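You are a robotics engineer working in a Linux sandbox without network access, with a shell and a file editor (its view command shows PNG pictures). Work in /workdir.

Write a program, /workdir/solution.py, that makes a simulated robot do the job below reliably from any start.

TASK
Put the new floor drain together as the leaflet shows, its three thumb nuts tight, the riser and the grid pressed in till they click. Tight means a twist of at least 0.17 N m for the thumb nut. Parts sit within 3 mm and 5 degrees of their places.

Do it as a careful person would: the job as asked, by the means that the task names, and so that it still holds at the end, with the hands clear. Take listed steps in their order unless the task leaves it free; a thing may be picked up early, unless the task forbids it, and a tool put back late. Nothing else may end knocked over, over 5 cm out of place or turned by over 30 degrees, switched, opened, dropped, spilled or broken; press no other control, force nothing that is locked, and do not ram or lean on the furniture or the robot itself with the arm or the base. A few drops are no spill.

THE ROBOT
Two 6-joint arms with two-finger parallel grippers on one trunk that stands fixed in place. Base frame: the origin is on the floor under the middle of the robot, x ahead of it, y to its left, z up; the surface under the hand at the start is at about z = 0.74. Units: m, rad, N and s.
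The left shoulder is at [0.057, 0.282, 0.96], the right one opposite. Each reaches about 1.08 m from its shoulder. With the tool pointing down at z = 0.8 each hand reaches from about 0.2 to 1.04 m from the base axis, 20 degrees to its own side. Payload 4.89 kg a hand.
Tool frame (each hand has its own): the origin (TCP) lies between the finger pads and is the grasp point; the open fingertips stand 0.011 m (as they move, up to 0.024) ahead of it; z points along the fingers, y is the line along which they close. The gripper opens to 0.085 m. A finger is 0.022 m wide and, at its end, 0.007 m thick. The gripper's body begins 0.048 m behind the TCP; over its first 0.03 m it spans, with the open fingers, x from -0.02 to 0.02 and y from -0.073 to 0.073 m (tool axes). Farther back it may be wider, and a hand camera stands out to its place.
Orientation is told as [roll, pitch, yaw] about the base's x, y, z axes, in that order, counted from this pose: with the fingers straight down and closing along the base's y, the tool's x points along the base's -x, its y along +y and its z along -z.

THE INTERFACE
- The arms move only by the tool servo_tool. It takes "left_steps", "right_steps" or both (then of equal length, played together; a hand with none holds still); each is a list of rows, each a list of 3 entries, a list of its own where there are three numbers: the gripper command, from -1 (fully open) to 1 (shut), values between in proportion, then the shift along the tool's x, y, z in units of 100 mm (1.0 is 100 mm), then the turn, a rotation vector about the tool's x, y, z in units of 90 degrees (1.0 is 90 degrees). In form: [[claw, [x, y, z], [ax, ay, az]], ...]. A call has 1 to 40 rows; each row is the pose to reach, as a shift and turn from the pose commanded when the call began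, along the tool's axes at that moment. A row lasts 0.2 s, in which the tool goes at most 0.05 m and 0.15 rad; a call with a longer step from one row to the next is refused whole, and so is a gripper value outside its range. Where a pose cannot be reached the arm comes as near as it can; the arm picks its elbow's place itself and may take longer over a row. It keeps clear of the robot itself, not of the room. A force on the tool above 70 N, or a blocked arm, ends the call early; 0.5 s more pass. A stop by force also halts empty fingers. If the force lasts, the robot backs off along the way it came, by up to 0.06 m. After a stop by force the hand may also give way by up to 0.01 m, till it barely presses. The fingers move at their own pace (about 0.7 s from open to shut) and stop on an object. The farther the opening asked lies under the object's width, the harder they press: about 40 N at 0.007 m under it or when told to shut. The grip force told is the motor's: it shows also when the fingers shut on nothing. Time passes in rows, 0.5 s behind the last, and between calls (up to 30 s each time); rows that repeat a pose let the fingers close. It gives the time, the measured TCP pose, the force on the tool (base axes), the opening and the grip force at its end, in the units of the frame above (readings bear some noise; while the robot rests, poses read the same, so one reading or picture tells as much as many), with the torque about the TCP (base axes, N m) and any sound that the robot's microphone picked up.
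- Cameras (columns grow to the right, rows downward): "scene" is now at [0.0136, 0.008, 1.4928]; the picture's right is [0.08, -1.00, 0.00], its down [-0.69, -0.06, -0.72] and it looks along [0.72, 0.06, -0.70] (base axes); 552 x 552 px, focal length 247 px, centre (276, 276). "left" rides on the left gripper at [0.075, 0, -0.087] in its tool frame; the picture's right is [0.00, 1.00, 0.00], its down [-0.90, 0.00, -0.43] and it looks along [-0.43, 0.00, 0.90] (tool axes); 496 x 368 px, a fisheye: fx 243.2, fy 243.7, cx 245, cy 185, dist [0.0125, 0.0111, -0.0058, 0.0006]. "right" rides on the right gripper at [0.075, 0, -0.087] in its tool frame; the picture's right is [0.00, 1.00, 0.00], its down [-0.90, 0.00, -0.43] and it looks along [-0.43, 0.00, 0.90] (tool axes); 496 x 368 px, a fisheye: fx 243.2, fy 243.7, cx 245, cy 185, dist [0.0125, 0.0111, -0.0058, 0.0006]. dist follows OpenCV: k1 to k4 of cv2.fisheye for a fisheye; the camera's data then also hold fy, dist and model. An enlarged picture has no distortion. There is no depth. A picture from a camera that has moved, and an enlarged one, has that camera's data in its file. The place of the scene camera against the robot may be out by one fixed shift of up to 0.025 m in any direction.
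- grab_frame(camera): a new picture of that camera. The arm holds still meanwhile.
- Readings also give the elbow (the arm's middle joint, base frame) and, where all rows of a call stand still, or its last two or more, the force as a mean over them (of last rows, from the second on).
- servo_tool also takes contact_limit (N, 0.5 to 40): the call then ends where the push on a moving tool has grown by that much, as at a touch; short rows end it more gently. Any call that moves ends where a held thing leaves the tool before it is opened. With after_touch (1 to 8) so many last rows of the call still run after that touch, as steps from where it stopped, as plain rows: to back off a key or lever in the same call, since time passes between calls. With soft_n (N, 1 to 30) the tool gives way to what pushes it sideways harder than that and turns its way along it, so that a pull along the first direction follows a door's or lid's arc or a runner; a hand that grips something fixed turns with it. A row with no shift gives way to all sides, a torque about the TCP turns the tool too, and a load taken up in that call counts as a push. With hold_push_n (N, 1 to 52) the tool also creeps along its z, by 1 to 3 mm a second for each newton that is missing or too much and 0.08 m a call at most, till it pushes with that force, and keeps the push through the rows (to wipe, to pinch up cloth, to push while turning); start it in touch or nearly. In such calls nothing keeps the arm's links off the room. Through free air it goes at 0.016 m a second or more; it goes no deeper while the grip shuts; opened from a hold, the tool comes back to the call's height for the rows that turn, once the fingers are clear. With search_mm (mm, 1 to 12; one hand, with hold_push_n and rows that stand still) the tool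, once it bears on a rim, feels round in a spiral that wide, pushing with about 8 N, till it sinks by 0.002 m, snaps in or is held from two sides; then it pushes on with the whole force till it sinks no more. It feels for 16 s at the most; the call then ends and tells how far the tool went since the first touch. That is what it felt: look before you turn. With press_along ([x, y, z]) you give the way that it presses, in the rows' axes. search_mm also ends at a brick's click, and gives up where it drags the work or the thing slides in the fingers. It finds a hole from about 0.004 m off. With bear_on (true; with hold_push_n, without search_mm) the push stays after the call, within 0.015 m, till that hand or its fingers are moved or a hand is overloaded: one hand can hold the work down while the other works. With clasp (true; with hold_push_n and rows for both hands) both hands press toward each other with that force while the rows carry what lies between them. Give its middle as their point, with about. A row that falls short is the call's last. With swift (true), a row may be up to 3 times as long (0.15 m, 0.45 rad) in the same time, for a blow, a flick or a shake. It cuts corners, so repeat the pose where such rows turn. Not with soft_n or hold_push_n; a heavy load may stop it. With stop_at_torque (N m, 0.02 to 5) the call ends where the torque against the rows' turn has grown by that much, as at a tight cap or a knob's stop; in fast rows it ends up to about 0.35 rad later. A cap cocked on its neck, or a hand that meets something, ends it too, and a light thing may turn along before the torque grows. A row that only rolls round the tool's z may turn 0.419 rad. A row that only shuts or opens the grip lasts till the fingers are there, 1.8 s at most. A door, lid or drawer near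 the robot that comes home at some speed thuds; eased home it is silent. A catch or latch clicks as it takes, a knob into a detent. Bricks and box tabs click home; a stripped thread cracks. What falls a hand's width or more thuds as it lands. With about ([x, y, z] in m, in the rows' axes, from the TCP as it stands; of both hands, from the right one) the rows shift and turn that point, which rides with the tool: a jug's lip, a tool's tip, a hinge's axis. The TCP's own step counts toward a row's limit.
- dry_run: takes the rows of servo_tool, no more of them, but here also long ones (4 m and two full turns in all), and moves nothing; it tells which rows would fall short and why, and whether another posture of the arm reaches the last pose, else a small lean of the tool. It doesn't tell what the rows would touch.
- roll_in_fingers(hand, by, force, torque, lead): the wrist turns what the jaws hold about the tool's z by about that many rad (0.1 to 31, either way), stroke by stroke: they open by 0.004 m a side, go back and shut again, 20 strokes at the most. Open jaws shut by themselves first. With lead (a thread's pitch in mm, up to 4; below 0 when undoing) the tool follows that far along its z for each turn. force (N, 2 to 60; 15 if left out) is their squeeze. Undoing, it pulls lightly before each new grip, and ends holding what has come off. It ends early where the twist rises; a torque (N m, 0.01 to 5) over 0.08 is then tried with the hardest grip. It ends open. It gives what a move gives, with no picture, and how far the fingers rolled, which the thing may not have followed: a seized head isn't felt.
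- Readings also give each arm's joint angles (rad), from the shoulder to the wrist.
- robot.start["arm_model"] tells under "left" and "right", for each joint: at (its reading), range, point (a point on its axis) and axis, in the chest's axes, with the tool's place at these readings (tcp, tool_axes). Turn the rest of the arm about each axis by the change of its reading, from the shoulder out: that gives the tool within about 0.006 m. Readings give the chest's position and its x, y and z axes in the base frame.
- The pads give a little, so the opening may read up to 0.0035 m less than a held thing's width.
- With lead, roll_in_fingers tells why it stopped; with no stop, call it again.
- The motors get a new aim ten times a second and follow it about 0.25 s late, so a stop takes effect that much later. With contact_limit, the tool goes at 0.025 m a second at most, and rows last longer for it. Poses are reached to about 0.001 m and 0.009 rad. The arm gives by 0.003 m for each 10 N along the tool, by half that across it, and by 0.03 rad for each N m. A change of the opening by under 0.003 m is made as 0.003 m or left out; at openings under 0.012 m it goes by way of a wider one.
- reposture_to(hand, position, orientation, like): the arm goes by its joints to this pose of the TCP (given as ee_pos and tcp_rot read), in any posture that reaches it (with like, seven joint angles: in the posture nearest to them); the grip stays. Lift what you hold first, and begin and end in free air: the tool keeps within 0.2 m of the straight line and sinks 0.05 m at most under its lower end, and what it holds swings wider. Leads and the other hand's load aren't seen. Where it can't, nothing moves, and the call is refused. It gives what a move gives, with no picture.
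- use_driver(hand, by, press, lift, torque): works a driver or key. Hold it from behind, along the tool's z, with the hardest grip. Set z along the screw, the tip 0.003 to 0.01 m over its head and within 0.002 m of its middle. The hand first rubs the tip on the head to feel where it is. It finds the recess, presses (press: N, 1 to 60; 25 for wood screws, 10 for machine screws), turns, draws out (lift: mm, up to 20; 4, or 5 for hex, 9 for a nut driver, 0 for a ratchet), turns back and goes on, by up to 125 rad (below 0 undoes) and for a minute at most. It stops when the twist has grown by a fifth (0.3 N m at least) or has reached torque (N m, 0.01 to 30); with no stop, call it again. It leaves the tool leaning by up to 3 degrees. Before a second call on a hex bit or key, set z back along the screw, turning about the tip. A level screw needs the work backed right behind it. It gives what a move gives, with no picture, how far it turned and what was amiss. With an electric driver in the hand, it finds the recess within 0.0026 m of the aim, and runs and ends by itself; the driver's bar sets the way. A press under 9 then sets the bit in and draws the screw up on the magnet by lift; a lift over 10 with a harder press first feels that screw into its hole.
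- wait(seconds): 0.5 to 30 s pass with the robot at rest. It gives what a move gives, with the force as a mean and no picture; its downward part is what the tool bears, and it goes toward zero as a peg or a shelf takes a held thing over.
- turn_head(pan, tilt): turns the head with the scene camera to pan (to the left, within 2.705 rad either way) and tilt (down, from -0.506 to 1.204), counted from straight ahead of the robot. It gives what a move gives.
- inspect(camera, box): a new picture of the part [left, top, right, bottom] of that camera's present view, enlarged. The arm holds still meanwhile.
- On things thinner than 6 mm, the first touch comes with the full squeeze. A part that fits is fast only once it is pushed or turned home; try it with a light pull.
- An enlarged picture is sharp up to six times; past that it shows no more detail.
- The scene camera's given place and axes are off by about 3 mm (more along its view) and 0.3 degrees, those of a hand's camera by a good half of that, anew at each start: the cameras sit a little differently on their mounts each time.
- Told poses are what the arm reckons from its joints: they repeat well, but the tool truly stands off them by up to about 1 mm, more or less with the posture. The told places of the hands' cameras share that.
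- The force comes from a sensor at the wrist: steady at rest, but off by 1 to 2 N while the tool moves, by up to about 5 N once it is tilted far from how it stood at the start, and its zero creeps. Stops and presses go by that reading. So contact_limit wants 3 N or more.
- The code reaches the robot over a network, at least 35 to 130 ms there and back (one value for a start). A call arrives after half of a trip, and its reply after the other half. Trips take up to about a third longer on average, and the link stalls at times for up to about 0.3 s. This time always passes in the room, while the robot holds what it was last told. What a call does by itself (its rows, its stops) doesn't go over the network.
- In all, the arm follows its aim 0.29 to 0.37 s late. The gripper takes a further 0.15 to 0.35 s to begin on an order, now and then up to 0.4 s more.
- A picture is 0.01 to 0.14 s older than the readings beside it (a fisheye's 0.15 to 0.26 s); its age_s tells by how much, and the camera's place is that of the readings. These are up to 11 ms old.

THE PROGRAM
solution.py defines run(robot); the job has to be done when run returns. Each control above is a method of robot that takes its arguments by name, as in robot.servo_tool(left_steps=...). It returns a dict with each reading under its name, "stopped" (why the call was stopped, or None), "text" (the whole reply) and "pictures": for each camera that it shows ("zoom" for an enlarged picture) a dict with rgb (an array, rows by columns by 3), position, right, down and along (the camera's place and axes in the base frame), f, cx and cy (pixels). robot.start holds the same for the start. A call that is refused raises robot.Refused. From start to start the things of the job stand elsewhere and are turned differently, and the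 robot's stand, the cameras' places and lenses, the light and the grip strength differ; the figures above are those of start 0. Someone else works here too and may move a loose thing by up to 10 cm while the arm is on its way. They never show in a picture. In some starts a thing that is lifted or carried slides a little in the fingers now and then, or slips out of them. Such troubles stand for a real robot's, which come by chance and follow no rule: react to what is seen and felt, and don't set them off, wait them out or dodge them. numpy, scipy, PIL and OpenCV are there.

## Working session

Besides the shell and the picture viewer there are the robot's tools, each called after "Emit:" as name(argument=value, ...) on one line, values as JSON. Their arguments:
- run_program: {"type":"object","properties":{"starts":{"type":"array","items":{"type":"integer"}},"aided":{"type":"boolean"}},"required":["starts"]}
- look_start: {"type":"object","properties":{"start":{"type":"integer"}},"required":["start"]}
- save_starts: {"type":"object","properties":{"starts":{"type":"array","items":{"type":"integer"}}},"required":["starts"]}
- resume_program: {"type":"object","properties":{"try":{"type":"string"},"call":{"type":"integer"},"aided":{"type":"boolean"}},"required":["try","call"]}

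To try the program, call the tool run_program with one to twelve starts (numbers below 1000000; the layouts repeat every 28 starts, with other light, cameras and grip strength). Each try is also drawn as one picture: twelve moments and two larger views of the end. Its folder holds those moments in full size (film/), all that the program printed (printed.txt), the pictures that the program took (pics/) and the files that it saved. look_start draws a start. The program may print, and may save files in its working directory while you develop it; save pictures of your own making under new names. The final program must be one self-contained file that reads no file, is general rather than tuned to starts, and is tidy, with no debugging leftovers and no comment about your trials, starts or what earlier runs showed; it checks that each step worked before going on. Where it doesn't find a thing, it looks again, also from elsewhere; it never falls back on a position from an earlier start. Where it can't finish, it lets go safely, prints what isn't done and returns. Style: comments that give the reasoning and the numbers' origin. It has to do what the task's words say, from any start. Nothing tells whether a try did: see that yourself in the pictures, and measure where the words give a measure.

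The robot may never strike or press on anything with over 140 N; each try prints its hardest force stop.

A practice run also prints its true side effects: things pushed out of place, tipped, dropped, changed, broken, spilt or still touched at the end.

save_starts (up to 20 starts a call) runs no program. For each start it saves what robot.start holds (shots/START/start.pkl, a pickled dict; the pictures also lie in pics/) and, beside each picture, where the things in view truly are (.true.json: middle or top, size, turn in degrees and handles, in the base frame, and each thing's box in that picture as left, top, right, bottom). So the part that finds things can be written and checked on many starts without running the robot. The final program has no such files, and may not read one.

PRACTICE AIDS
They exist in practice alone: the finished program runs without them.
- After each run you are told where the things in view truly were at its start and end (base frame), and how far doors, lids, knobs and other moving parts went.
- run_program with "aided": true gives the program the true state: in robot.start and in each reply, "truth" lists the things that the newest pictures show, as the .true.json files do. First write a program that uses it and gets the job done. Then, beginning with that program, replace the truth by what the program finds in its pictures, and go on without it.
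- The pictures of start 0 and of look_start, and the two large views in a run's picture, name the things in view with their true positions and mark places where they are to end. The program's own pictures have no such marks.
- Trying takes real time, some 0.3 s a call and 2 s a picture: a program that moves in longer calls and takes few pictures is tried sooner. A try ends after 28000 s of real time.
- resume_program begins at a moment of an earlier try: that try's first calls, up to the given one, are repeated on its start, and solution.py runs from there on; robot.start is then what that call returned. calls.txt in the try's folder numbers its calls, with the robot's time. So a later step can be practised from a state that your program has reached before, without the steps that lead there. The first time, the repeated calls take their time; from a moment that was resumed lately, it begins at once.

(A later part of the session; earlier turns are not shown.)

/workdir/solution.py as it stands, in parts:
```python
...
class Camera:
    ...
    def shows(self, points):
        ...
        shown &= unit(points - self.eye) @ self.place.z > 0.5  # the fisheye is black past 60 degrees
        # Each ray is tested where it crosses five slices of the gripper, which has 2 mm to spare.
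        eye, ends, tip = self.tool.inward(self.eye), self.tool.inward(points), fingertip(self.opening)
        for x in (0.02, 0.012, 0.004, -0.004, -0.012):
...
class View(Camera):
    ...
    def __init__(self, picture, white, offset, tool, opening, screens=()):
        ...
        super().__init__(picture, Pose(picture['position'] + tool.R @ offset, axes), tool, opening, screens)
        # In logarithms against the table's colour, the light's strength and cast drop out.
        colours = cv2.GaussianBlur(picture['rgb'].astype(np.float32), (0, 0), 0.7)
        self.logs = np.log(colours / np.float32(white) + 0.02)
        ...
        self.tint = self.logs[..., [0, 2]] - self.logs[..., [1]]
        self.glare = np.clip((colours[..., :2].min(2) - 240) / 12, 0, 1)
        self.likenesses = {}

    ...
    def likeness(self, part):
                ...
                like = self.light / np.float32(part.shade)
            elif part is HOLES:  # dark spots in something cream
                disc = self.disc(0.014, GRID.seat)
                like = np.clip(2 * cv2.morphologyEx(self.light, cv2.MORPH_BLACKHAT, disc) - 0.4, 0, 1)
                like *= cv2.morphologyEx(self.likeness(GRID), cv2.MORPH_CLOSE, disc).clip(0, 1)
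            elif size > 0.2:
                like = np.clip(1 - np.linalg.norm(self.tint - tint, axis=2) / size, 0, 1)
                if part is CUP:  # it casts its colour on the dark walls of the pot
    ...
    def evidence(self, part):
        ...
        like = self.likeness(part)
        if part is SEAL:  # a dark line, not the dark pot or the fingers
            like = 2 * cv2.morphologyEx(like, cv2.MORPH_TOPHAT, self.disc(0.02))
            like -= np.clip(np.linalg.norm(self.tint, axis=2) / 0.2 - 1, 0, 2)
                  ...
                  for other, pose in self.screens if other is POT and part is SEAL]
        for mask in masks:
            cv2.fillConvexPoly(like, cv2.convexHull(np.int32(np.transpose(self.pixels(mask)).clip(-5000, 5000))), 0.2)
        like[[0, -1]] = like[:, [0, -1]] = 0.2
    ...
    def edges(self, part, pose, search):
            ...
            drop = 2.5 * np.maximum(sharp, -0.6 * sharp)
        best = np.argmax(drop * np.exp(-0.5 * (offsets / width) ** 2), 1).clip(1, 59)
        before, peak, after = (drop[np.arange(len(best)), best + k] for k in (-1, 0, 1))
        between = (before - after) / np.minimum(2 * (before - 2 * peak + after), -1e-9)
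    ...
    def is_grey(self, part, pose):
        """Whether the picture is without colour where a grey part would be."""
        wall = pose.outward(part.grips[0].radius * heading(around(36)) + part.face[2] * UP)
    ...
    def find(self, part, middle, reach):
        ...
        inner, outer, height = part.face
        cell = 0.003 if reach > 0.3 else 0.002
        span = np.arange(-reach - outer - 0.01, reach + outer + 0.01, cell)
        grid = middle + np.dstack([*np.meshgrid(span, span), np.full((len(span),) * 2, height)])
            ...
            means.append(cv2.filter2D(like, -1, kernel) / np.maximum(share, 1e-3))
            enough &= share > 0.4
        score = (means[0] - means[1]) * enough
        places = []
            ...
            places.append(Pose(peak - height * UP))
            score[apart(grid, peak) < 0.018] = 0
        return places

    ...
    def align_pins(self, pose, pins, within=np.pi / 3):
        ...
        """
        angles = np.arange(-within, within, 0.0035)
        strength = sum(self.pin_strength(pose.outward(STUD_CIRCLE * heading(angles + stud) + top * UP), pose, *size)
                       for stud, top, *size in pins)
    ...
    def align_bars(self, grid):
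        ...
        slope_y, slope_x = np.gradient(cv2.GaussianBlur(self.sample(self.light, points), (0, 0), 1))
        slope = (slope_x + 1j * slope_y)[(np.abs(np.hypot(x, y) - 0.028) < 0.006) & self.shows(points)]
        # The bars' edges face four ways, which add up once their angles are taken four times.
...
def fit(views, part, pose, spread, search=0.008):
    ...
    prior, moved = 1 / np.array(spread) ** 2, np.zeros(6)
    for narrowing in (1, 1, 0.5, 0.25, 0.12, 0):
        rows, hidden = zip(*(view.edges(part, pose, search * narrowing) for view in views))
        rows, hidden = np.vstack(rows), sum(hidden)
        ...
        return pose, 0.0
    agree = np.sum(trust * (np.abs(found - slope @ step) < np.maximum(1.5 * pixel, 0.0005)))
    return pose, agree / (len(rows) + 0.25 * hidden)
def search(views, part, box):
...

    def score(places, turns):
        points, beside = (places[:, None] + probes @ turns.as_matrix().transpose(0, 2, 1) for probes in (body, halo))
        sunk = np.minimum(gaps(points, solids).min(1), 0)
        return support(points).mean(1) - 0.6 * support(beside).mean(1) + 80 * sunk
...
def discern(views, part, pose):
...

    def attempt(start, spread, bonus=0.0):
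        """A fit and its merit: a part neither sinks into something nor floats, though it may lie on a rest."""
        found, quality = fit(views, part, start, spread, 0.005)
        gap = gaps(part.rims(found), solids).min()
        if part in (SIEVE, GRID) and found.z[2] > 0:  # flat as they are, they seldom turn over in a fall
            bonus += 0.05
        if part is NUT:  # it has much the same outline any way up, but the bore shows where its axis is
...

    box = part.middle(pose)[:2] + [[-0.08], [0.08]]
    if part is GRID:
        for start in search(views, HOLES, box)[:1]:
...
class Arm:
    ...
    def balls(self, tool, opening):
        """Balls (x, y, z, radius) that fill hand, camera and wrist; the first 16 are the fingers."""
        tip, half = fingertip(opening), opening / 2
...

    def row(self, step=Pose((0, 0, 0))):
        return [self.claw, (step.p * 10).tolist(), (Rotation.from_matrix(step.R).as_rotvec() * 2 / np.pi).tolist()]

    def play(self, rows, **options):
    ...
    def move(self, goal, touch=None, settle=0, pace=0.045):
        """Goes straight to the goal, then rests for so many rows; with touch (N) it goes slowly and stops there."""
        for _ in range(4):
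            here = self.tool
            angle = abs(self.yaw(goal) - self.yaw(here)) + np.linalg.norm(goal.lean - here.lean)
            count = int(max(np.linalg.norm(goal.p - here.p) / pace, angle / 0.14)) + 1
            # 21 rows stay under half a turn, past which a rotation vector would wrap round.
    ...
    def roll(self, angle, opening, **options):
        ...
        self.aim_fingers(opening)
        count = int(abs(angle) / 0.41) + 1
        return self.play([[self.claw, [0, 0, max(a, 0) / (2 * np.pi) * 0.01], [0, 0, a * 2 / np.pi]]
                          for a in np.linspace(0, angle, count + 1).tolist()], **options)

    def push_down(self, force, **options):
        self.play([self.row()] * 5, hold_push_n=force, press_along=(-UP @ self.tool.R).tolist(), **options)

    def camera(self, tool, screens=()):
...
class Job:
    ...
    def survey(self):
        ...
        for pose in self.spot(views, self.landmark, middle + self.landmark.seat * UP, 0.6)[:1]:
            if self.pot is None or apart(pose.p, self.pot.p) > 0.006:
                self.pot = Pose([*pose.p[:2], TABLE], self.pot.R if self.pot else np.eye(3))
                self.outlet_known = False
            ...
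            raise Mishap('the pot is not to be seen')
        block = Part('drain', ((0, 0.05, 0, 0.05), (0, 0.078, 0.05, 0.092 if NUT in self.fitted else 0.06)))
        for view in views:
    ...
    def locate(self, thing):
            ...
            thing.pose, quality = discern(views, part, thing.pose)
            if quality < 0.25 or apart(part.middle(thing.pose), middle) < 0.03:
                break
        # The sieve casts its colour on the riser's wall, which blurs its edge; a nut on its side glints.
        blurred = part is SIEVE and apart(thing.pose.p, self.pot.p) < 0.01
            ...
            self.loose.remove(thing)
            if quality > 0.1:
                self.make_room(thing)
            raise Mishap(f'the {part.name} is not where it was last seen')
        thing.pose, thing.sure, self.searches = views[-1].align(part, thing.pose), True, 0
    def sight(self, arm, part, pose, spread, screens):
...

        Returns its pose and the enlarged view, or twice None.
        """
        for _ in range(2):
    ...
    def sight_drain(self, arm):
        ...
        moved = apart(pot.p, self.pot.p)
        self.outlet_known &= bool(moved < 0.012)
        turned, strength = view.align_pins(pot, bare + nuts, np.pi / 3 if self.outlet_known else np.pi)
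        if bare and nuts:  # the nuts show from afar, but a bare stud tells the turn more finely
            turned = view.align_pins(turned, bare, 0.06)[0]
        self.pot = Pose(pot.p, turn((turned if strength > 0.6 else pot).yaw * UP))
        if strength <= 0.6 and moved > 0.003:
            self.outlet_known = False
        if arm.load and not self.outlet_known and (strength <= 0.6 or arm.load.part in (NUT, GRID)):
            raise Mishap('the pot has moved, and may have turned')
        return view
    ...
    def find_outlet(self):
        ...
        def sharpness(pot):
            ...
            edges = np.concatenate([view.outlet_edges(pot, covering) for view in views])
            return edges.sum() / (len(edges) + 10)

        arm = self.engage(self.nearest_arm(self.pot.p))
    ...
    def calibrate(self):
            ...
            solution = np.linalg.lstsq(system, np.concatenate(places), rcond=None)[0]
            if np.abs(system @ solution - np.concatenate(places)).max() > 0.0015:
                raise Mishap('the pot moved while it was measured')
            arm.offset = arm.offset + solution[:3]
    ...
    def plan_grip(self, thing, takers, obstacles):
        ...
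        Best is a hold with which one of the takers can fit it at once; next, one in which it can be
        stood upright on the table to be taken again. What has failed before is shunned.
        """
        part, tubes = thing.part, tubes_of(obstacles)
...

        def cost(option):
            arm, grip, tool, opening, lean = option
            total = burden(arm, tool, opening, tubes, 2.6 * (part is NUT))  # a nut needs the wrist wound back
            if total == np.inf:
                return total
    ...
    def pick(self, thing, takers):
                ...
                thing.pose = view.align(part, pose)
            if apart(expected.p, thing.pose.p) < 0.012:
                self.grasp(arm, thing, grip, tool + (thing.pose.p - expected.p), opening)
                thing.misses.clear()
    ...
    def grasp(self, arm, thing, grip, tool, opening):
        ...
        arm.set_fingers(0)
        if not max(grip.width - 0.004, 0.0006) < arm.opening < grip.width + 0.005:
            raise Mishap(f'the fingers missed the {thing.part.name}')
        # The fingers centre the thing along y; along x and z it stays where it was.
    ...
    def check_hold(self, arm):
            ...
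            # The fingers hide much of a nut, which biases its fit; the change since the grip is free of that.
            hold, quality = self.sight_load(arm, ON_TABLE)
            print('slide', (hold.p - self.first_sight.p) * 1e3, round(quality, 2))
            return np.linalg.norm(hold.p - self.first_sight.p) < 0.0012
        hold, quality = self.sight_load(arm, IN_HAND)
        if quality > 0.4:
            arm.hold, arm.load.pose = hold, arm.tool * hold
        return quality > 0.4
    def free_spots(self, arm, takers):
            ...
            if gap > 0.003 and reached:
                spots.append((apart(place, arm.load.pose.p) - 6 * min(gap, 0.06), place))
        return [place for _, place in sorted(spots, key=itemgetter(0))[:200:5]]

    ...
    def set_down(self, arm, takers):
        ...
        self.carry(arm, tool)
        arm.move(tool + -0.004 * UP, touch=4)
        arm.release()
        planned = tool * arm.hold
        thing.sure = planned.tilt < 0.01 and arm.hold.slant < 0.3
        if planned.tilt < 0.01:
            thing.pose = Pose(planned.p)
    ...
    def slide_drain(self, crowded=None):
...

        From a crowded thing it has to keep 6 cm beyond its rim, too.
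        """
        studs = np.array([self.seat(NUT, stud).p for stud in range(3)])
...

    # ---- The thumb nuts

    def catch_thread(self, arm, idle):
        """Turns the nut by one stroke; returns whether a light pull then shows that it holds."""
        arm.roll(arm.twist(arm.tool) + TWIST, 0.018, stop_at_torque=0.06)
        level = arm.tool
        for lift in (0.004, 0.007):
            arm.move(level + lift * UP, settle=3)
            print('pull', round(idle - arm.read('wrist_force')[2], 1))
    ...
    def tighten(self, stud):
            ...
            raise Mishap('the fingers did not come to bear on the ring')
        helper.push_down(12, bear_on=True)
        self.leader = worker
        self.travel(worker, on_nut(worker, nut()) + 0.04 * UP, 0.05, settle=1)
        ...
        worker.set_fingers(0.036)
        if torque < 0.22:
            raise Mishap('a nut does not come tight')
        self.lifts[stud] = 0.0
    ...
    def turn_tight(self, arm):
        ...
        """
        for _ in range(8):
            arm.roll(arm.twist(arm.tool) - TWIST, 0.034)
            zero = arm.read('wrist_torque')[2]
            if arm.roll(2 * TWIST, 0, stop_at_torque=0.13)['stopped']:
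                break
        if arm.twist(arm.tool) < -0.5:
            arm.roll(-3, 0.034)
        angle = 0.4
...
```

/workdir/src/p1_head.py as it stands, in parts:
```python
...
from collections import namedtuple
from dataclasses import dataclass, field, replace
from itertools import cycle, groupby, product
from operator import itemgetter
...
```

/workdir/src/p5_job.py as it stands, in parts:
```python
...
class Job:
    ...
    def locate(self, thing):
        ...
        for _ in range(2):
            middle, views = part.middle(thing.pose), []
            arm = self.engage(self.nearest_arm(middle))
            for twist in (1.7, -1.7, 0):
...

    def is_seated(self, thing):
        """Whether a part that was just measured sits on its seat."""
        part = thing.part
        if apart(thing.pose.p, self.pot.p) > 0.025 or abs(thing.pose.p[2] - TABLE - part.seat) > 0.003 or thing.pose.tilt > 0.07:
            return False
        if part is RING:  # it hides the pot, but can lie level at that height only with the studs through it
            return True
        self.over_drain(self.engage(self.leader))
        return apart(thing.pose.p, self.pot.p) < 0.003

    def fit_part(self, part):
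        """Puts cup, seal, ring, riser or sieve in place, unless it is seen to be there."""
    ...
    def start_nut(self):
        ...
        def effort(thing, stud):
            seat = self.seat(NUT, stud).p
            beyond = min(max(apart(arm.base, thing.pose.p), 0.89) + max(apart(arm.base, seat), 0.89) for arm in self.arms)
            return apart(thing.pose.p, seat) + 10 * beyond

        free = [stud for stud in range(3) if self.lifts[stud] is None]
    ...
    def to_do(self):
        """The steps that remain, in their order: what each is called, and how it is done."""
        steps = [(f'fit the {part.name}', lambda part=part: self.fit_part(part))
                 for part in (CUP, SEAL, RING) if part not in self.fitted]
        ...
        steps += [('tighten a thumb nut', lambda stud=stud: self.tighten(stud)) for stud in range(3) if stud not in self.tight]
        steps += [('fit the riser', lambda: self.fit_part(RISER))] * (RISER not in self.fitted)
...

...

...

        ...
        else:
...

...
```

```bash
cd /workdir; grep -n '.\{121,\}' src/*.py | cut -c1-175
```

```text
src/p2_vision.py:176:        profile = np.mean([self.sample(self.likeness(part), lines + s * pixel * along[:, None]) for s in range(-2, 3)], 0)
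src/p2_vision.py:199:        hole, face = (nut.outward(radius * heading(around(12)) + NUT.height * UP * (facing > 0)) for radius in (0.001, 0.0055))
src/p2_vision.py:293:            step = np.linalg.solve(slope.T * weight @ slope + np.diag(prior), slope.T @ (weight * found) - prior * moved)
src/p2_vision.py:340:        places, turns = places[tries] + 0.4 * part.radius * steps[:, :3], Rotation.from_rotvec(steps[:, 3:]) * turns[tries]
src/p2_vision.py:386:            found, quality = fit(views, GRID_ON_RISER, start if start.z[2] > 0 else flipped(HOLES, start), ANY_WAY, 0.004)
src/p2_vision.py:422:    feet = np.stack(np.meshgrid(np.arange(0.75, 1.3, 0.012), np.arange(-0.45, 0.45, 0.012), TABLE), -1).reshape(-1, 1, 3)
src/p3_arm.py:109:        fingers += [(0, y * (half + r), tip - back, r) for y in (1, -1) for back, r in ((0.0035, 0.0035), (0.034, 0.009))]
src/p5_job.py:45:        return [(thing.part, thing.pose) for thing in self.loose if thing not in (but, *(arm.load for arm in self.arms))]
src/p5_job.py:106:            rises = grey_closing(np.maximum(rises[1:], rises[:-1]), 1 + 2 * int(min(0.025 / (lengths.mean() + 1e-6), 31)))
src/p5_job.py:113:        _, shifts, rises, corner = min((plan(corner, 0.03 * detour) for corner in (8, 16, 24) for detour in range(-7, 8)),
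src/p5_job.py:215:                views.append(arm.look(part, Pose(middle - part.height / 2 * UP), [*self.drain(), *self.lying(thing)], 0.05))
src/p5_job.py:254:        bare = [(stud, 0.074, 0.003, 0.016 if mark is POT else 0.005) for stud, lift in zip(STUDS, self.lifts) if lift is None]
src/p5_job.py:255:        nuts = [(stud, NUT.seat + lift + NUT.height, NUT.radius, 0) for stud, lift in zip(STUDS, self.lifts) if lift is not None]
src/p5_job.py:324:            if clearance(swept, own) < 0.0005 or clearance(swept, tubes) < 0 or arm.stretch(tool + -0.03 * tool.z) > STRETCH:
src/p5_job.py:521:            if clearance(arm.balls(option, OPEN), rods) < 0.005 or (arm.load.part is NUT and apart(load, self.pot.p) < 0.06):
src/p5_job.py:575:        if apart(thing.pose.p, self.pot.p) > 0.025 or abs(thing.pose.p[2] - TABLE - part.seat) > 0.003 or thing.pose.tilt > 0.07:
src/p5_job.py:665:            beyond = min(max(apart(arm.base, thing.pose.p), 0.89) + max(apart(arm.base, seat), 0.89) for arm in self.arms)
src/p5_job.py:776:        steps += [('tighten a thumb nut', lambda stud=stud: self.tighten(stud)) for stud in range(3) if stud not in self.tight]
```

```bash
cd /workdir; python - <<'E'
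exec(open('/workdir/dev/ed.py').read())
import re
s=open(P5).read()
s=re.sub(r"^ *print\('(slide|gap|riser pressed|pull|nut on stud|torque)'.*\n","",s,flags=re.M)
open(P5,'w').write(s)

sub(P2,'''        profile = np.mean([self.sample(self.likeness(part), lines + s * pixel * along[:, None]) for s in range(-2, 3)], 0)
''','''        like = self.likeness(part)  # averaged over five pixels along the edge, against the grain
        profile = np.mean([self.sample(like, lines + s * pixel * along[:, None]) for s in range(-2, 3)], 0)
''')
sub(P2,'''        hole, face = (nut.outward(radius * heading(around(12)) + NUT.height * UP * (facing > 0)) for radius in (0.001, 0.0055))
''','''        end = NUT.height * UP * (facing > 0)
        # The bore's radius is 3 mm and the collar's 8 mm, so these circles stay on hole and face.
        hole, face = (nut.outward(end + radius * heading(around(12))) for radius in (0.001, 0.0055))
''')
sub(P2,'''            step = np.linalg.solve(slope.T * weight @ slope + np.diag(prior), slope.T @ (weight * found) - prior * moved)
''','''            weighted = slope.T * weight
            step = np.linalg.solve(weighted @ slope + np.diag(prior), weighted @ found - prior * moved)
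''')
sub(P2,'''        places, turns = places[tries] + 0.4 * part.radius * steps[:, :3], Rotation.from_rotvec(steps[:, 3:]) * turns[tries]
''','''        places = places[tries] + 0.4 * part.radius * steps[:, :3]
        turns = Rotation.from_rotvec(steps[:, 3:]) * turns[tries]
''')
sub(P2,'''            found, quality = fit(views, GRID_ON_RISER, start if start.z[2] > 0 else flipped(HOLES, start), ANY_WAY, 0.004)
''','''            upright = start if start.z[2] > 0 else flipped(HOLES, start)
            found, quality = fit(views, GRID_ON_RISER, upright, ANY_WAY, 0.004)
''')
sub(P2,'''    feet = np.stack(np.meshgrid(np.arange(0.75, 1.3, 0.012), np.arange(-0.45, 0.45, 0.012), TABLE), -1).reshape(-1, 1, 3)
''','''    # It is looked for behind the work, in steps as wide as the bands inside and outside its edge.
    feet = np.array(list(product(np.arange(0.75, 1.3, 0.012), np.arange(-0.45, 0.45, 0.012), [TABLE])))[:, None]
''')
sub(P3,'''        fingers += [(0, y * (half + r), tip - back, r) for y in (1, -1) for back, r in ((0.0035, 0.0035), (0.034, 0.009))]
''','''        fingers += [(0, y * (half + r), tip - back, r) for y in (1, -1)
                    for back, r in ((0.0035, 0.0035), (0.034, 0.009))]
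''')
sub(P5,'''        return [(thing.part, thing.pose) for thing in self.loose if thing not in (but, *(arm.load for arm in self.arms))]
''','''        left_out = [but, *(arm.load for arm in self.arms)]
        return [(thing.part, thing.pose) for thing in self.loose if thing not in left_out]
''')
sub(P5,'''            rises = grey_closing(np.maximum(rises[1:], rises[:-1]), 1 + 2 * int(min(0.025 / (lengths.mean() + 1e-6), 31)))
''','''            shortest = 1 + 2 * int(min(0.025 / (lengths.mean() + 1e-6), 31))
            rises = grey_closing(np.maximum(rises[1:], rises[:-1]), shortest)
''')
sub(P5,'''        _, shifts, rises, corner = min((plan(corner, 0.03 * detour) for corner in (8, 16, 24) for detour in range(-7, 8)),
                                       key=lambda route: route[0])
''','''        routes = [plan(corner, 0.03 * detour) for corner in (8, 16, 24) for detour in range(-7, 8)]
        _, shifts, rises, corner = min(routes, key=itemgetter(0))
''')
sub(P5,'''            middle, views = part.middle(thing.pose), []
''','''            middle, screens, views = part.middle(thing.pose), [*self.drain(), *self.lying(thing)], []
''')
sub(P5,'''arm.look(part, Pose(middle - part.height / 2 * UP), [*self.drain(), *self.lying(thing)], 0.05))''','''arm.look(part, Pose(middle - part.height / 2 * UP), screens, 0.05))''')
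sub(P5,'''        bare = [(stud, 0.074, 0.003, 0.016 if mark is POT else 0.005) for stud, lift in zip(STUDS, self.lifts) if lift is None]
        nuts = [(stud, NUT.seat + lift + NUT.height, NUT.radius, 0) for stud, lift in zip(STUDS, self.lifts) if lift is not None]
''','''        # A stud shows 16 mm of its side over the flange, 5 mm over the ring; its top is chamfered by 1 mm.
        lifts, side = list(zip(STUDS, self.lifts)), 0.016 if mark is POT else 0.005
        bare = [(stud, STUD.height - 0.001, STUD.radius, side) for stud, lift in lifts if lift is None]
        nuts = [(stud, NUT.seat + lift + NUT.height, NUT.radius, 0) for stud, lift in lifts if lift is not None]
''')
sub(P5,'''            if clearance(swept, own) < 0.0005 or clearance(swept, tubes) < 0 or arm.stretch(tool + -0.03 * tool.z) > STRETCH:
''','''            if (clearance(swept, own) < 0.0005 or clearance(swept, tubes) < 0
                    or arm.stretch(tool + -0.03 * tool.z) > STRETCH):
''')
sub(P5,'''            if clearance(arm.balls(option, OPEN), rods) < 0.005 or (arm.load.part is NUT and apart(load, self.pot.p) < 0.06):
''','''            over_mouth = arm.load.part is NUT and apart(load, self.pot.p) < 0.06
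            if over_mouth or clearance(arm.balls(option, OPEN), rods) < 0.005:
''')
cut(P5,'''    def is_seated(self, thing):''','''    def fit_part(self, part):''','''    def is_seated(self, thing):
        """Whether a part that was just measured sits on its seat: within the task's 3 mm, and 4 of its 5 degrees."""
        part, pose = thing.part, thing.pose
        if apart(pose.p, self.pot.p) > 0.025 or abs(pose.p[2] - TABLE - part.seat) > 0.003 or pose.tilt > 0.07:
            return False
        if part is RING:  # it hides the pot, but can lie level at that height only with the studs through it
            return True
        self.over_drain(self.engage(self.leader))  # the pot may have been nudged
        return apart(pose.p, self.pot.p) < 0.003

''')
sub(P5,'''            seat = self.seat(NUT, stud).p
            beyond = min(max(apart(arm.base, thing.pose.p), 0.89) + max(apart(arm.base, seat), 0.89) for arm in self.arms)
            return apart(thing.pose.p, seat) + 10 * beyond
''','''            """The length of the way; much more where no one hand, upright, reaches both its ends."""
            ends = np.array([thing.pose.p, self.seat(NUT, stud).p])
            return apart(*ends) + 10 * min(np.maximum(apart(arm.base, ends), 0.89).sum() for arm in self.arms)
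''')
sub(P5,'''        steps += [('tighten a thumb nut', lambda stud=stud: self.tighten(stud)) for stud in range(3) if stud not in self.tight]
''','''        steps += [('tighten a thumb nut', partial(self.tighten, stud)) for stud in range(3) if stud not in self.tight]
''')
sub(P5,'''        steps = [(f'fit the {part.name}', lambda part=part: self.fit_part(part))''','''        steps = [(f'fit the {part.name}', partial(self.fit_part, part))''')
sub(P5,"lambda: self.fit_part(RISER))","partial(self.fit_part, RISER))")
sub(P5,"lambda: self.fit_part(SIEVE))","partial(self.fit_part, SIEVE))")
sub(P1,'''from dataclasses import dataclass, field, replace
''','''from contextlib import suppress
from dataclasses import dataclass, field, replace
from functools import partial
''')
cut(P5,'''    def work(self):''','''    def free_hands(self):''','''    def work(self):
        """Does what remains of the job."""
        self.survey()
        if not self.calibrated:
            self.calibrate()
        for _ in range(40):  # thirteen steps, each of which may have to be planned anew
            if not self.to_do():
                break
            for thing in [thing for thing in self.loose if not thing.sure]:
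                self.locate(thing)
            self.wary = False
            if self.outlet_known:
                self.slide_drain()
            _, step = self.to_do()[0]
            (step if self.outlet_known else self.find_outlet)()
        for arm in self.arms:
            self.park(arm)

''')
cut(P5,'''    def run(self):''','''def run(robot):''','''    def run(self):
        """Works till the job is done, or till one step has gone wrong ten times."""
        setbacks = []  # how many steps remained at each mishap
        while setbacks.count(len(self.to_do())) < 10:
            try:
                if setbacks:
                    self.free_hands()
                self.work()
                break
            except Mishap as mishap:
                print(f'Looking afresh: {mishap}.')
                setbacks.append(len(self.to_do()))
                self.wary = True
        if self.to_do():
            self.give_up()
        else:
            print('The drain is put together.')

    def give_up(self):
        with suppress(Mishap):
            self.free_hands()
        for arm in self.arms:
            if arm.load:  # there was no way to a free spot, so it is lowered gently onto what is beneath it
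                with suppress(Mishap):
                    arm.move(arm.tool + -0.2 * UP, touch=4)
                    arm.release()
                    self.park(arm)
        print('Not done: ' + ', '.join(name for name, _ in self.to_do()) + '.')


''')
E
grep -n '.\{121,\}' src/*.py | cut -c1-175; sed -n 1,150p src/p5_job.py | sed -n 60,135p
```

```text
        """A height that clears the posts, and after a mishap even a clamp ring that stands on its edge."""
        return np.max(self.posts()[:, 2], initial=TABLE + (0.15 if self.wary else 0.095))

    @property
    def landmark(self):
        """The part that shows best where the drain stands."""
        return RING if RING in self.fitted else POT

    # ---- Moving about

    def other(self, arm):
        return self.arms[arm is self.arms[0]]

    def nearest_arm(self, place):
        return min(self.arms, key=lambda arm: apart(arm.base, place))

    def above(self, arm, tool, extra=0.0):
        """The pose, raised till hand and load are 1 cm over the skyline."""
        return arm.within_reach(tool + max(self.skyline() + 0.01 + extra - arm.undersides(tool)[:, 2].min(), 0) * UP)

    def travel(self, arm, goal, opening=None, settle=0):
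        """Up, then over to the goal or to above it."""
        raised = self.above(arm, arm.tool)
        if raised.p[2] > arm.tool.p[2] + 0.004:
            arm.move(raised)
        if opening is not None:
            arm.aim_fingers(opening)
        arm.move(self.above(arm, goal), settle=settle)

    def carry(self, arm, goal, settle=0):
        """Takes the load to the goal or to above it, low and round things, so that it can't fall far."""
        # The table counts as a wide post, for a load that swings lower on the way than at its ends.
        posts, steps = np.vstack([self.posts(), [0, 0, TABLE + 0.005, 9]]), np.arange(33)
        tools = arm.between(*(tool + (TABLE + 0.02 - arm.undersides(tool)[:, 2].min()) * UP
                              for tool in (arm.tool, goal)), steps / 32)
        discs = np.array([arm.undersides(tool) for tool in tools])
        way = goal.p - arm.tool.p
        sideways = heading(np.arctan2(way[1], way[0]) + np.pi / 2)

        def plan(corner, detour):
            """The way that bends aside at one step: its cost, its poses and the rise that each stretch needs."""
            shifts = np.interp(steps, (0, corner, 32), (0, detour, 0))[:, None] * sideways
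            path = discs + np.pad(shifts, ((0, 0), (0, 1)))[:, None]
            rises = headroom(path, posts)
            rises[-1] = max(rises[-1], goal.p[2] - tools[-1].p[2])
            lengths = apart(path[1:, -1], path[:-1, -1])
            # It isn't worth coming down for less than 5 cm of the way.
            shortest = 1 + 2 * int(min(0.025 / (lengths.mean() + 1e-6), 31))
            rises = grey_closing(np.maximum(rises[1:], rises[:-1]), shortest)
            # A nut that fell into the pot could not be got out again.
            risk = 1 + 25 * rises + 30 * (apart(path[1:, -1], self.pot.p) < 0.055) * (arm.load.part is NUT)
            bend = tools[corner] + shifts[corner]
            astray = detour and (self.inside(path[corner, -1]) < 0.02 or arm.stretch(bend) > STRETCH)
            return np.inf if astray else lengths @ risk + 0.1 * abs(detour), shifts, rises, corner * bool(detour)

        routes = [plan(corner, 0.03 * detour) for corner in (8, 16, 24) for detour in range(-7, 8)]
        _, shifts, rises, corner = min(routes, key=itemgetter(0))
        for _, stretch in groupby(steps[:-1], lambda step: (rises[step] > 0.008, step < corner)):
            stretch = list(stretch)
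            for step in (stretch[0], stretch[-1] + 1):
                tool = arm.within_reach(tools[step] + shifts[step] + rises[stretch].max() * UP)
                if step == 32 or np.linalg.norm(tool.p - arm.tool.p) > 0.003:
                    arm.move(tool, settle=settle * (step == 32))

    def inside(self, place):
        """How far a place lies inside the room; less than zero outside it."""
        return min(*(place[:2] - self.room[0]), *(self.room[1] - place[:2]))

    def before_leaflet(self, place):
        """How far a place lies before the leaflet's foot; infinitely far if it lies beside it."""
        behind, aside, _ = self.leaflet.inward(place) if self.leaflet else (0, 1, 0)
        return -behind if abs(aside) < 0.3 else np.inf

    def park(self, arm):
        if np.linalg.norm(arm.tool.p - arm.home.p) > 0.02:
            self.travel(arm, arm.home, OPEN)
```

```bash
cd /workdir; python - <<'E'
exec(open('/workdir/dev/ed.py').read())
# ---- vision
sub(P2,"        # Each ray is tested where it crosses five slices of the gripper, which has 2 mm to spare.\n",
       "        # Each ray is tested where it crosses five slices of the gripper: its given sizes, and 2 mm to spare.\n")
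sub(P2,'''        # In logarithms against the table's colour, the light's strength and cast drop out.
''','''        # In logarithms against the table's colour, the light's strength and cast drop out. The blur takes
        # out the grain, and the added 2 % keeps the noise in black from counting as colour.
''')
sub(P2,'''        self.glare = np.clip((colours[..., :2].min(2) - 240) / 12, 0, 1)
''','''        self.glare = np.clip((colours[..., :2].min(2) - 240) / 12, 0, 1)  # red and green nearly at 255
''')
sub(P2,'''            elif part is HOLES:  # dark spots in something cream
''','''            elif part is HOLES:  # dark spots in something cream; the disc is wider than one hole
''')
sub(P2,'''            elif size > 0.2:
''','''            elif size > 0.2:  # a strong colour is told by its tint alone
''')
sub(P2,'''        if part is SEAL:  # a dark line, not the dark pot or the fingers
''','''        if part is SEAL:  # a dark, grey line under 2 cm wide, unlike the pot and the fingers
''')
sub(P2,'''        for mask in masks:
''','''        for mask in masks:  # 0.2 speaks neither for the part nor much against it
''')
sub(P2,'''        best = np.argmax(drop * np.exp(-0.5 * (offsets / width) ** 2), 1).clip(1, 59)
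''','''        # Of several edges the nearer counts more; a parabola places it between the samples.
        best = np.argmax(drop * np.exp(-0.5 * (offsets / width) ** 2), 1).clip(1, 59)
''')
sub(P2,'''        """Whether the picture is without colour where a grey part would be."""''',
       '''        """Whether the picture is without colour where a grey part would be; coloured parts have tints over 0.5."""''')
sub(P2,'''        cell = 0.003 if reach > 0.3 else 0.002
''','''        cell = 0.003 if reach > 0.3 else 0.002  # about two pixels, from afar and from near
''')
sub(P2,'''            enough &= share > 0.4
''','''            enough &= share > 0.4  # of the zone is in sight
''')
sub(P2,'''            score[apart(grid, peak) < 0.018] = 0
''','''            score[apart(grid, peak) < 0.018] = 0  # two nuts, the smallest parts, can't stand this close
''')
sub(P2,'''        angles = np.arange(-within, within, 0.0035)
''','''        angles = np.arange(-within, within, 0.0035)  # steps of 0.2 mm on the studs' circle
''')
sub(P2,'''        slope = (slope_x + 1j * slope_y)[''','''        # The bars show between the knob and the rim, from 22 to 34 mm out.
        slope = (slope_x + 1j * slope_y)[''')
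sub(P2,'''    for narrowing in (1, 1, 0.5, 0.25, 0.12, 0):
''','''    for narrowing in (1, 1, 0.5, 0.25, 0.12, 0):  # the search closes in, down to four pixels
''')
sub(P2,'''    agree = np.sum(''','''    # An edge agrees within a pixel and a half. Hidden points count a little against the fit, as they prove nothing.
    agree = np.sum(''')
sub(P2,'''    def score(places, turns):
''','''    def score(places, turns):
        """The halo weighs less, as the part itself may cover some of it; 1 cm inside table or pot costs nearly all."""
''')
sub(P2,'''    def attempt(start, spread, bonus=0.0):
        """A fit and its merit: a part neither sinks into something nor floats, though it may lie on a rest."""
''','''    def attempt(start, spread, bonus=0.0):
        """A fit and its merit: a part neither sinks into something nor floats, though it may lie on a rest.

        The merit is on the quality's scale, where the bonuses are just enough to break a tie.
        """
''')
sub(P2,'''    box = part.middle(pose)[:2] + [[-0.08], [0.08]]
''','''    box = part.middle(pose)[:2] + [[-0.08], [0.08]]  # about as much as the enlarged views take in
''')
# ---- arm
sub(P3,'''        """Balls (x, y, z, radius) that fill hand, camera and wrist; the first 16 are the fingers."""''',
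       '''        """Balls (x, y, z, radius) that fill hand, camera and wrist, by their given sizes; the first 16 are the fingers."""'''.replace("that fill hand, camera and wrist, by their given sizes; the first 16 are the fingers","that fill hand, camera and wrist at their given sizes; first 16 for the fingers"))
sub(P3,'''        """Goes straight to the goal, then rests for so many rows; with touch (N) it goes slowly and stops there."""
''','''        """Goes straight to the goal, then rests for so many rows; with touch (N) it goes slowly and stops there.

        The rows keep just under servo_tool's limits of 0.05 m and 0.15 rad.
        """
''')
sub(P3,'''        count = int(abs(angle) / 0.41) + 1
''','''        count = int(abs(angle) / 0.41) + 1  # a row may roll by 0.419 rad
''')
sub(P3,'''    def push_down(self, force, **options):
''','''    def push_down(self, force, **options):
        """Presses straight down with this force for a second."""
''')
sub(P3,'''    def row(self, step=Pose((0, 0, 0))):
''','''    def row(self, step=Pose((0, 0, 0))):
        """A row of servo_tool, whose units are 100 mm and 90 degrees."""
''')
# ---- job
sub(P5,'''            # A nut that fell into the pot could not be got out again.
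''','''            # A way 4 cm higher counts double; a nut that fell into the pot could not be got out again.
''')
sub(P5,'''        """The way that bends aside at one step: its cost, its poses and''','''        """The way that bends aside at one step: its cost, its shifts and''') if False else None
sub(P5,"its cost, its poses and the rise","its cost, its shifts and the rise")
sub(P5,'''        for arm in self.arms:
            self.travel(arm, Pose([0.76,''','''        for arm in self.arms:  # from this height the two fisheyes take in all the table that the arms reach
            self.travel(arm, Pose([0.76,''')
sub(P5,'''            if self.pot is None or apart(pose.p, self.pot.p) > 0.006:
''','''            if self.pot is None or apart(pose.p, self.pot.p) > 0.006:  # more than such a view's error
''')
sub(P5,'''        block = Part('drain',''','''        # Whatever shows within the drain's outline is no loose part.
        block = Part('drain',''')
sub(P5,'''            if quality < 0.25 or apart(part.middle(thing.pose), middle) < 0.03:
                break
''','''            if quality < 0.25 or apart(part.middle(thing.pose), middle) < 0.03:  # nothing there, or well in view
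                break
''')
sub(P5,'''            if quality > 0.1:
                self.make_room(thing)
''','''            if quality > 0.1:  # a scrap of it shows
                self.make_room(thing)
''')
sub(P5,'''        Returns its pose and the enlarged view, or twice None.
''','''        Returns its pose and the enlarged view, or twice None. The enlarged view has a margin of 14 mm;
        the whole view is searched 14 cm round, as someone may move a thing by 10 cm.
''')
sub(P5,'''        self.outlet_known &= bool(moved < 0.012)
''','''        self.outlet_known &= bool(moved < 0.012)  # the hands' own work shifts it less than that
''')
sub(P5,'''        self.pot = Pose(pot.p, turn((turned if strength > 0.6 else pot).yaw * UP))
        if strength <= 0.6 and moved > 0.003:
            self.outlet_known = False
        if arm.load and not self.outlet_known and (strength <= 0.6 or arm.load.part in (NUT, GRID)):
''','''        clear = strength > 0.6  # each pin in plain sight gives about 0.5
        self.pot = Pose(pot.p, turn((turned if clear else pot).yaw * UP))
        if not clear and moved > 0.003:
            self.outlet_known = False
        if arm.load and not self.outlet_known and (not clear or arm.load.part in (NUT, GRID)):
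''')
sub(P5,'''            return edges.sum() / (len(edges) + 10)
''','''            return edges.sum() / (len(edges) + 10)  # a handful of points proves little
''')
sub(P5,'''            if np.abs(system @ solution - np.concatenate(places)).max() > 0.0015:
''','''            if np.abs(system @ solution - np.concatenate(places)).max() > 0.0015:  # told poses are good to 1 mm
''')
sub(P5,'''        stood upright on the table to be taken again. What has failed before is shunned.
''','''        stood upright on the table to be taken again. What has failed before is shunned. The weights
        only set that order, on the scale of burden.
''')
sub(P5,'''            if apart(expected.p, thing.pose.p) < 0.012:
''','''            if apart(expected.p, thing.pose.p) < 0.012:  # else it was moved, and the grip is planned anew
''')
sub(P5,'''        if not max(grip.width - 0.004, 0.0006) < arm.opening < grip.width + 0.005:
''','''        if not max(grip.width - 0.004, 0.0006) < arm.opening < grip.width + 0.005:  # the pads give by 3.5 mm
''')
sub(P5,'''            hold, quality = self.sight_load(arm, ON_TABLE)
            return np.linalg.norm(hold.p - self.first_sight.p) < 0.0012
''','''            # Its thread finds the stud from little more than a millimetre off.
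            return np.linalg.norm(self.sight_load(arm, ON_TABLE)[0].p - self.first_sight.p) < 0.0012
''')
sub(P5,'''        if quality > 0.4:
''','''        if quality > 0.4:  # less than a good fit, as the fingers hide part of the outline
''')
sub(P5,'''                spots.append((apart(place, arm.load.pose.p) - 6 * min(gap, 0.06), place))
''','''                # Room counts up to 6 cm, which the open fingers need.
                spots.append((apart(place, arm.load.pose.p) - 6 * min(gap, 0.06), place))
''')
sub(P5,'''        thing.sure = planned.tilt < 0.01 and arm.hold.slant < 0.3
''','''        thing.sure = planned.tilt < 0.01 and arm.hold.slant < 0.3  # let go aslant, it may topple
''')
sub(P5,'''        From a crowded thing it has to keep 6 cm beyond its rim, too.
''','''        Of the hand's reach of 0.918 m, 0.895 is used. A crowded thing gets 6 cm of room for the fingers.
''')
sub(P5,'''        def cost(option):
            load = (option * arm.hold).p
''','''        def cost(option):
            """In metres of way; a clear view is worth more than any of the shifts."""
            load = (option * arm.hold).p
''')
sub(P5,'''        arm.move(tool + -0.004 * UP, touch=4)
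        return arm.tool.p[2]''','''        arm.move(tool + -0.004 * UP, touch=4)  # contact_limit wants 3 N or more
        return arm.tool.p[2]''')
sub(P5,'''        """Turns the nut by one stroke; returns whether a light pull then shows that it holds."""
''','''        """Turns the nut by one stroke; returns whether a light pull then shows that it holds.

        The first strokes stop at 0.06 N m, before the nut can take the loose pot far round with it.
        """
''')
sub(P5,'''        helper.push_down(12, bear_on=True)
''','''        helper.push_down(12, bear_on=True)  # friction under the fingers and the pot then holds against 0.3 N m
''')
sub(P5,'''        if torque < 0.22:
''','''        if torque < 0.22:  # the 0.17 asked for, and a margin for the sensor
''')
sub(P5,'''        for _ in range(8):
            arm.roll(arm.twist(arm.tool) - TWIST, 0.034)
''','''        for _ in range(8):  # a stroke is most of a turn, and at most six turns remain
            arm.roll(arm.twist(arm.tool) - TWIST, 0.034)
''')
sub(P5,'''        if arm.twist(arm.tool) < -0.5:
''','''        if arm.twist(arm.tool) < -0.5:  # too little of the wrist's range is left
''')
sub(P5,'''    # ---- The thumb nuts
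''','''    # ---- The thumb nuts (24 mm wide: openings of 18 or 19 mm hold one, 34 or 36 mm pass round it)
''')
E
grep -n '.\{121,\}' src/*.py | cut -c1-175; ./build.sh; python - <<'E'
import ast,sys
src=open('/workdir/solution.py').read(); t=ast.parse(src)
import re
defs=[n.name for n in ast.walk(t) if isinstance(n,(ast.FunctionDef,ast.ClassDef))]
names=[n.targets[0].id for n in t.body if isinstance(n,ast.Assign) and isinstance(n.targets[0],ast.Name)]
imports=[a.asname or a.name for n in t.body if isinstance(n,(ast.Import,ast.ImportFrom)) for a in n.names]
for d in set(defs+names+imports):
    if len(re.findall(r'\b'+d+r'\b',src))<2 and not d.startswith('__'): print('unused',d)
E
```

```text
1792 solution.py
```

```bash
cd /workdir; grep -h "pins" runs/033*/log.txt | sed 's/.*k=//' | sort -n | awk '{a[NR]=$1} END {print a[1],a[int(NR*.05)],a[int(NR*.25)],a[int(NR*.5)],a[int(NR*.75)],a[NR]}'; CFG="drop='thumb nut,riser,sieve,grid', low=0.3, times=1, again=False" ./build.sh dev
```

```text
0.08 0.35 1.54 1.76 2.10 2.65
1961 solution.py
```

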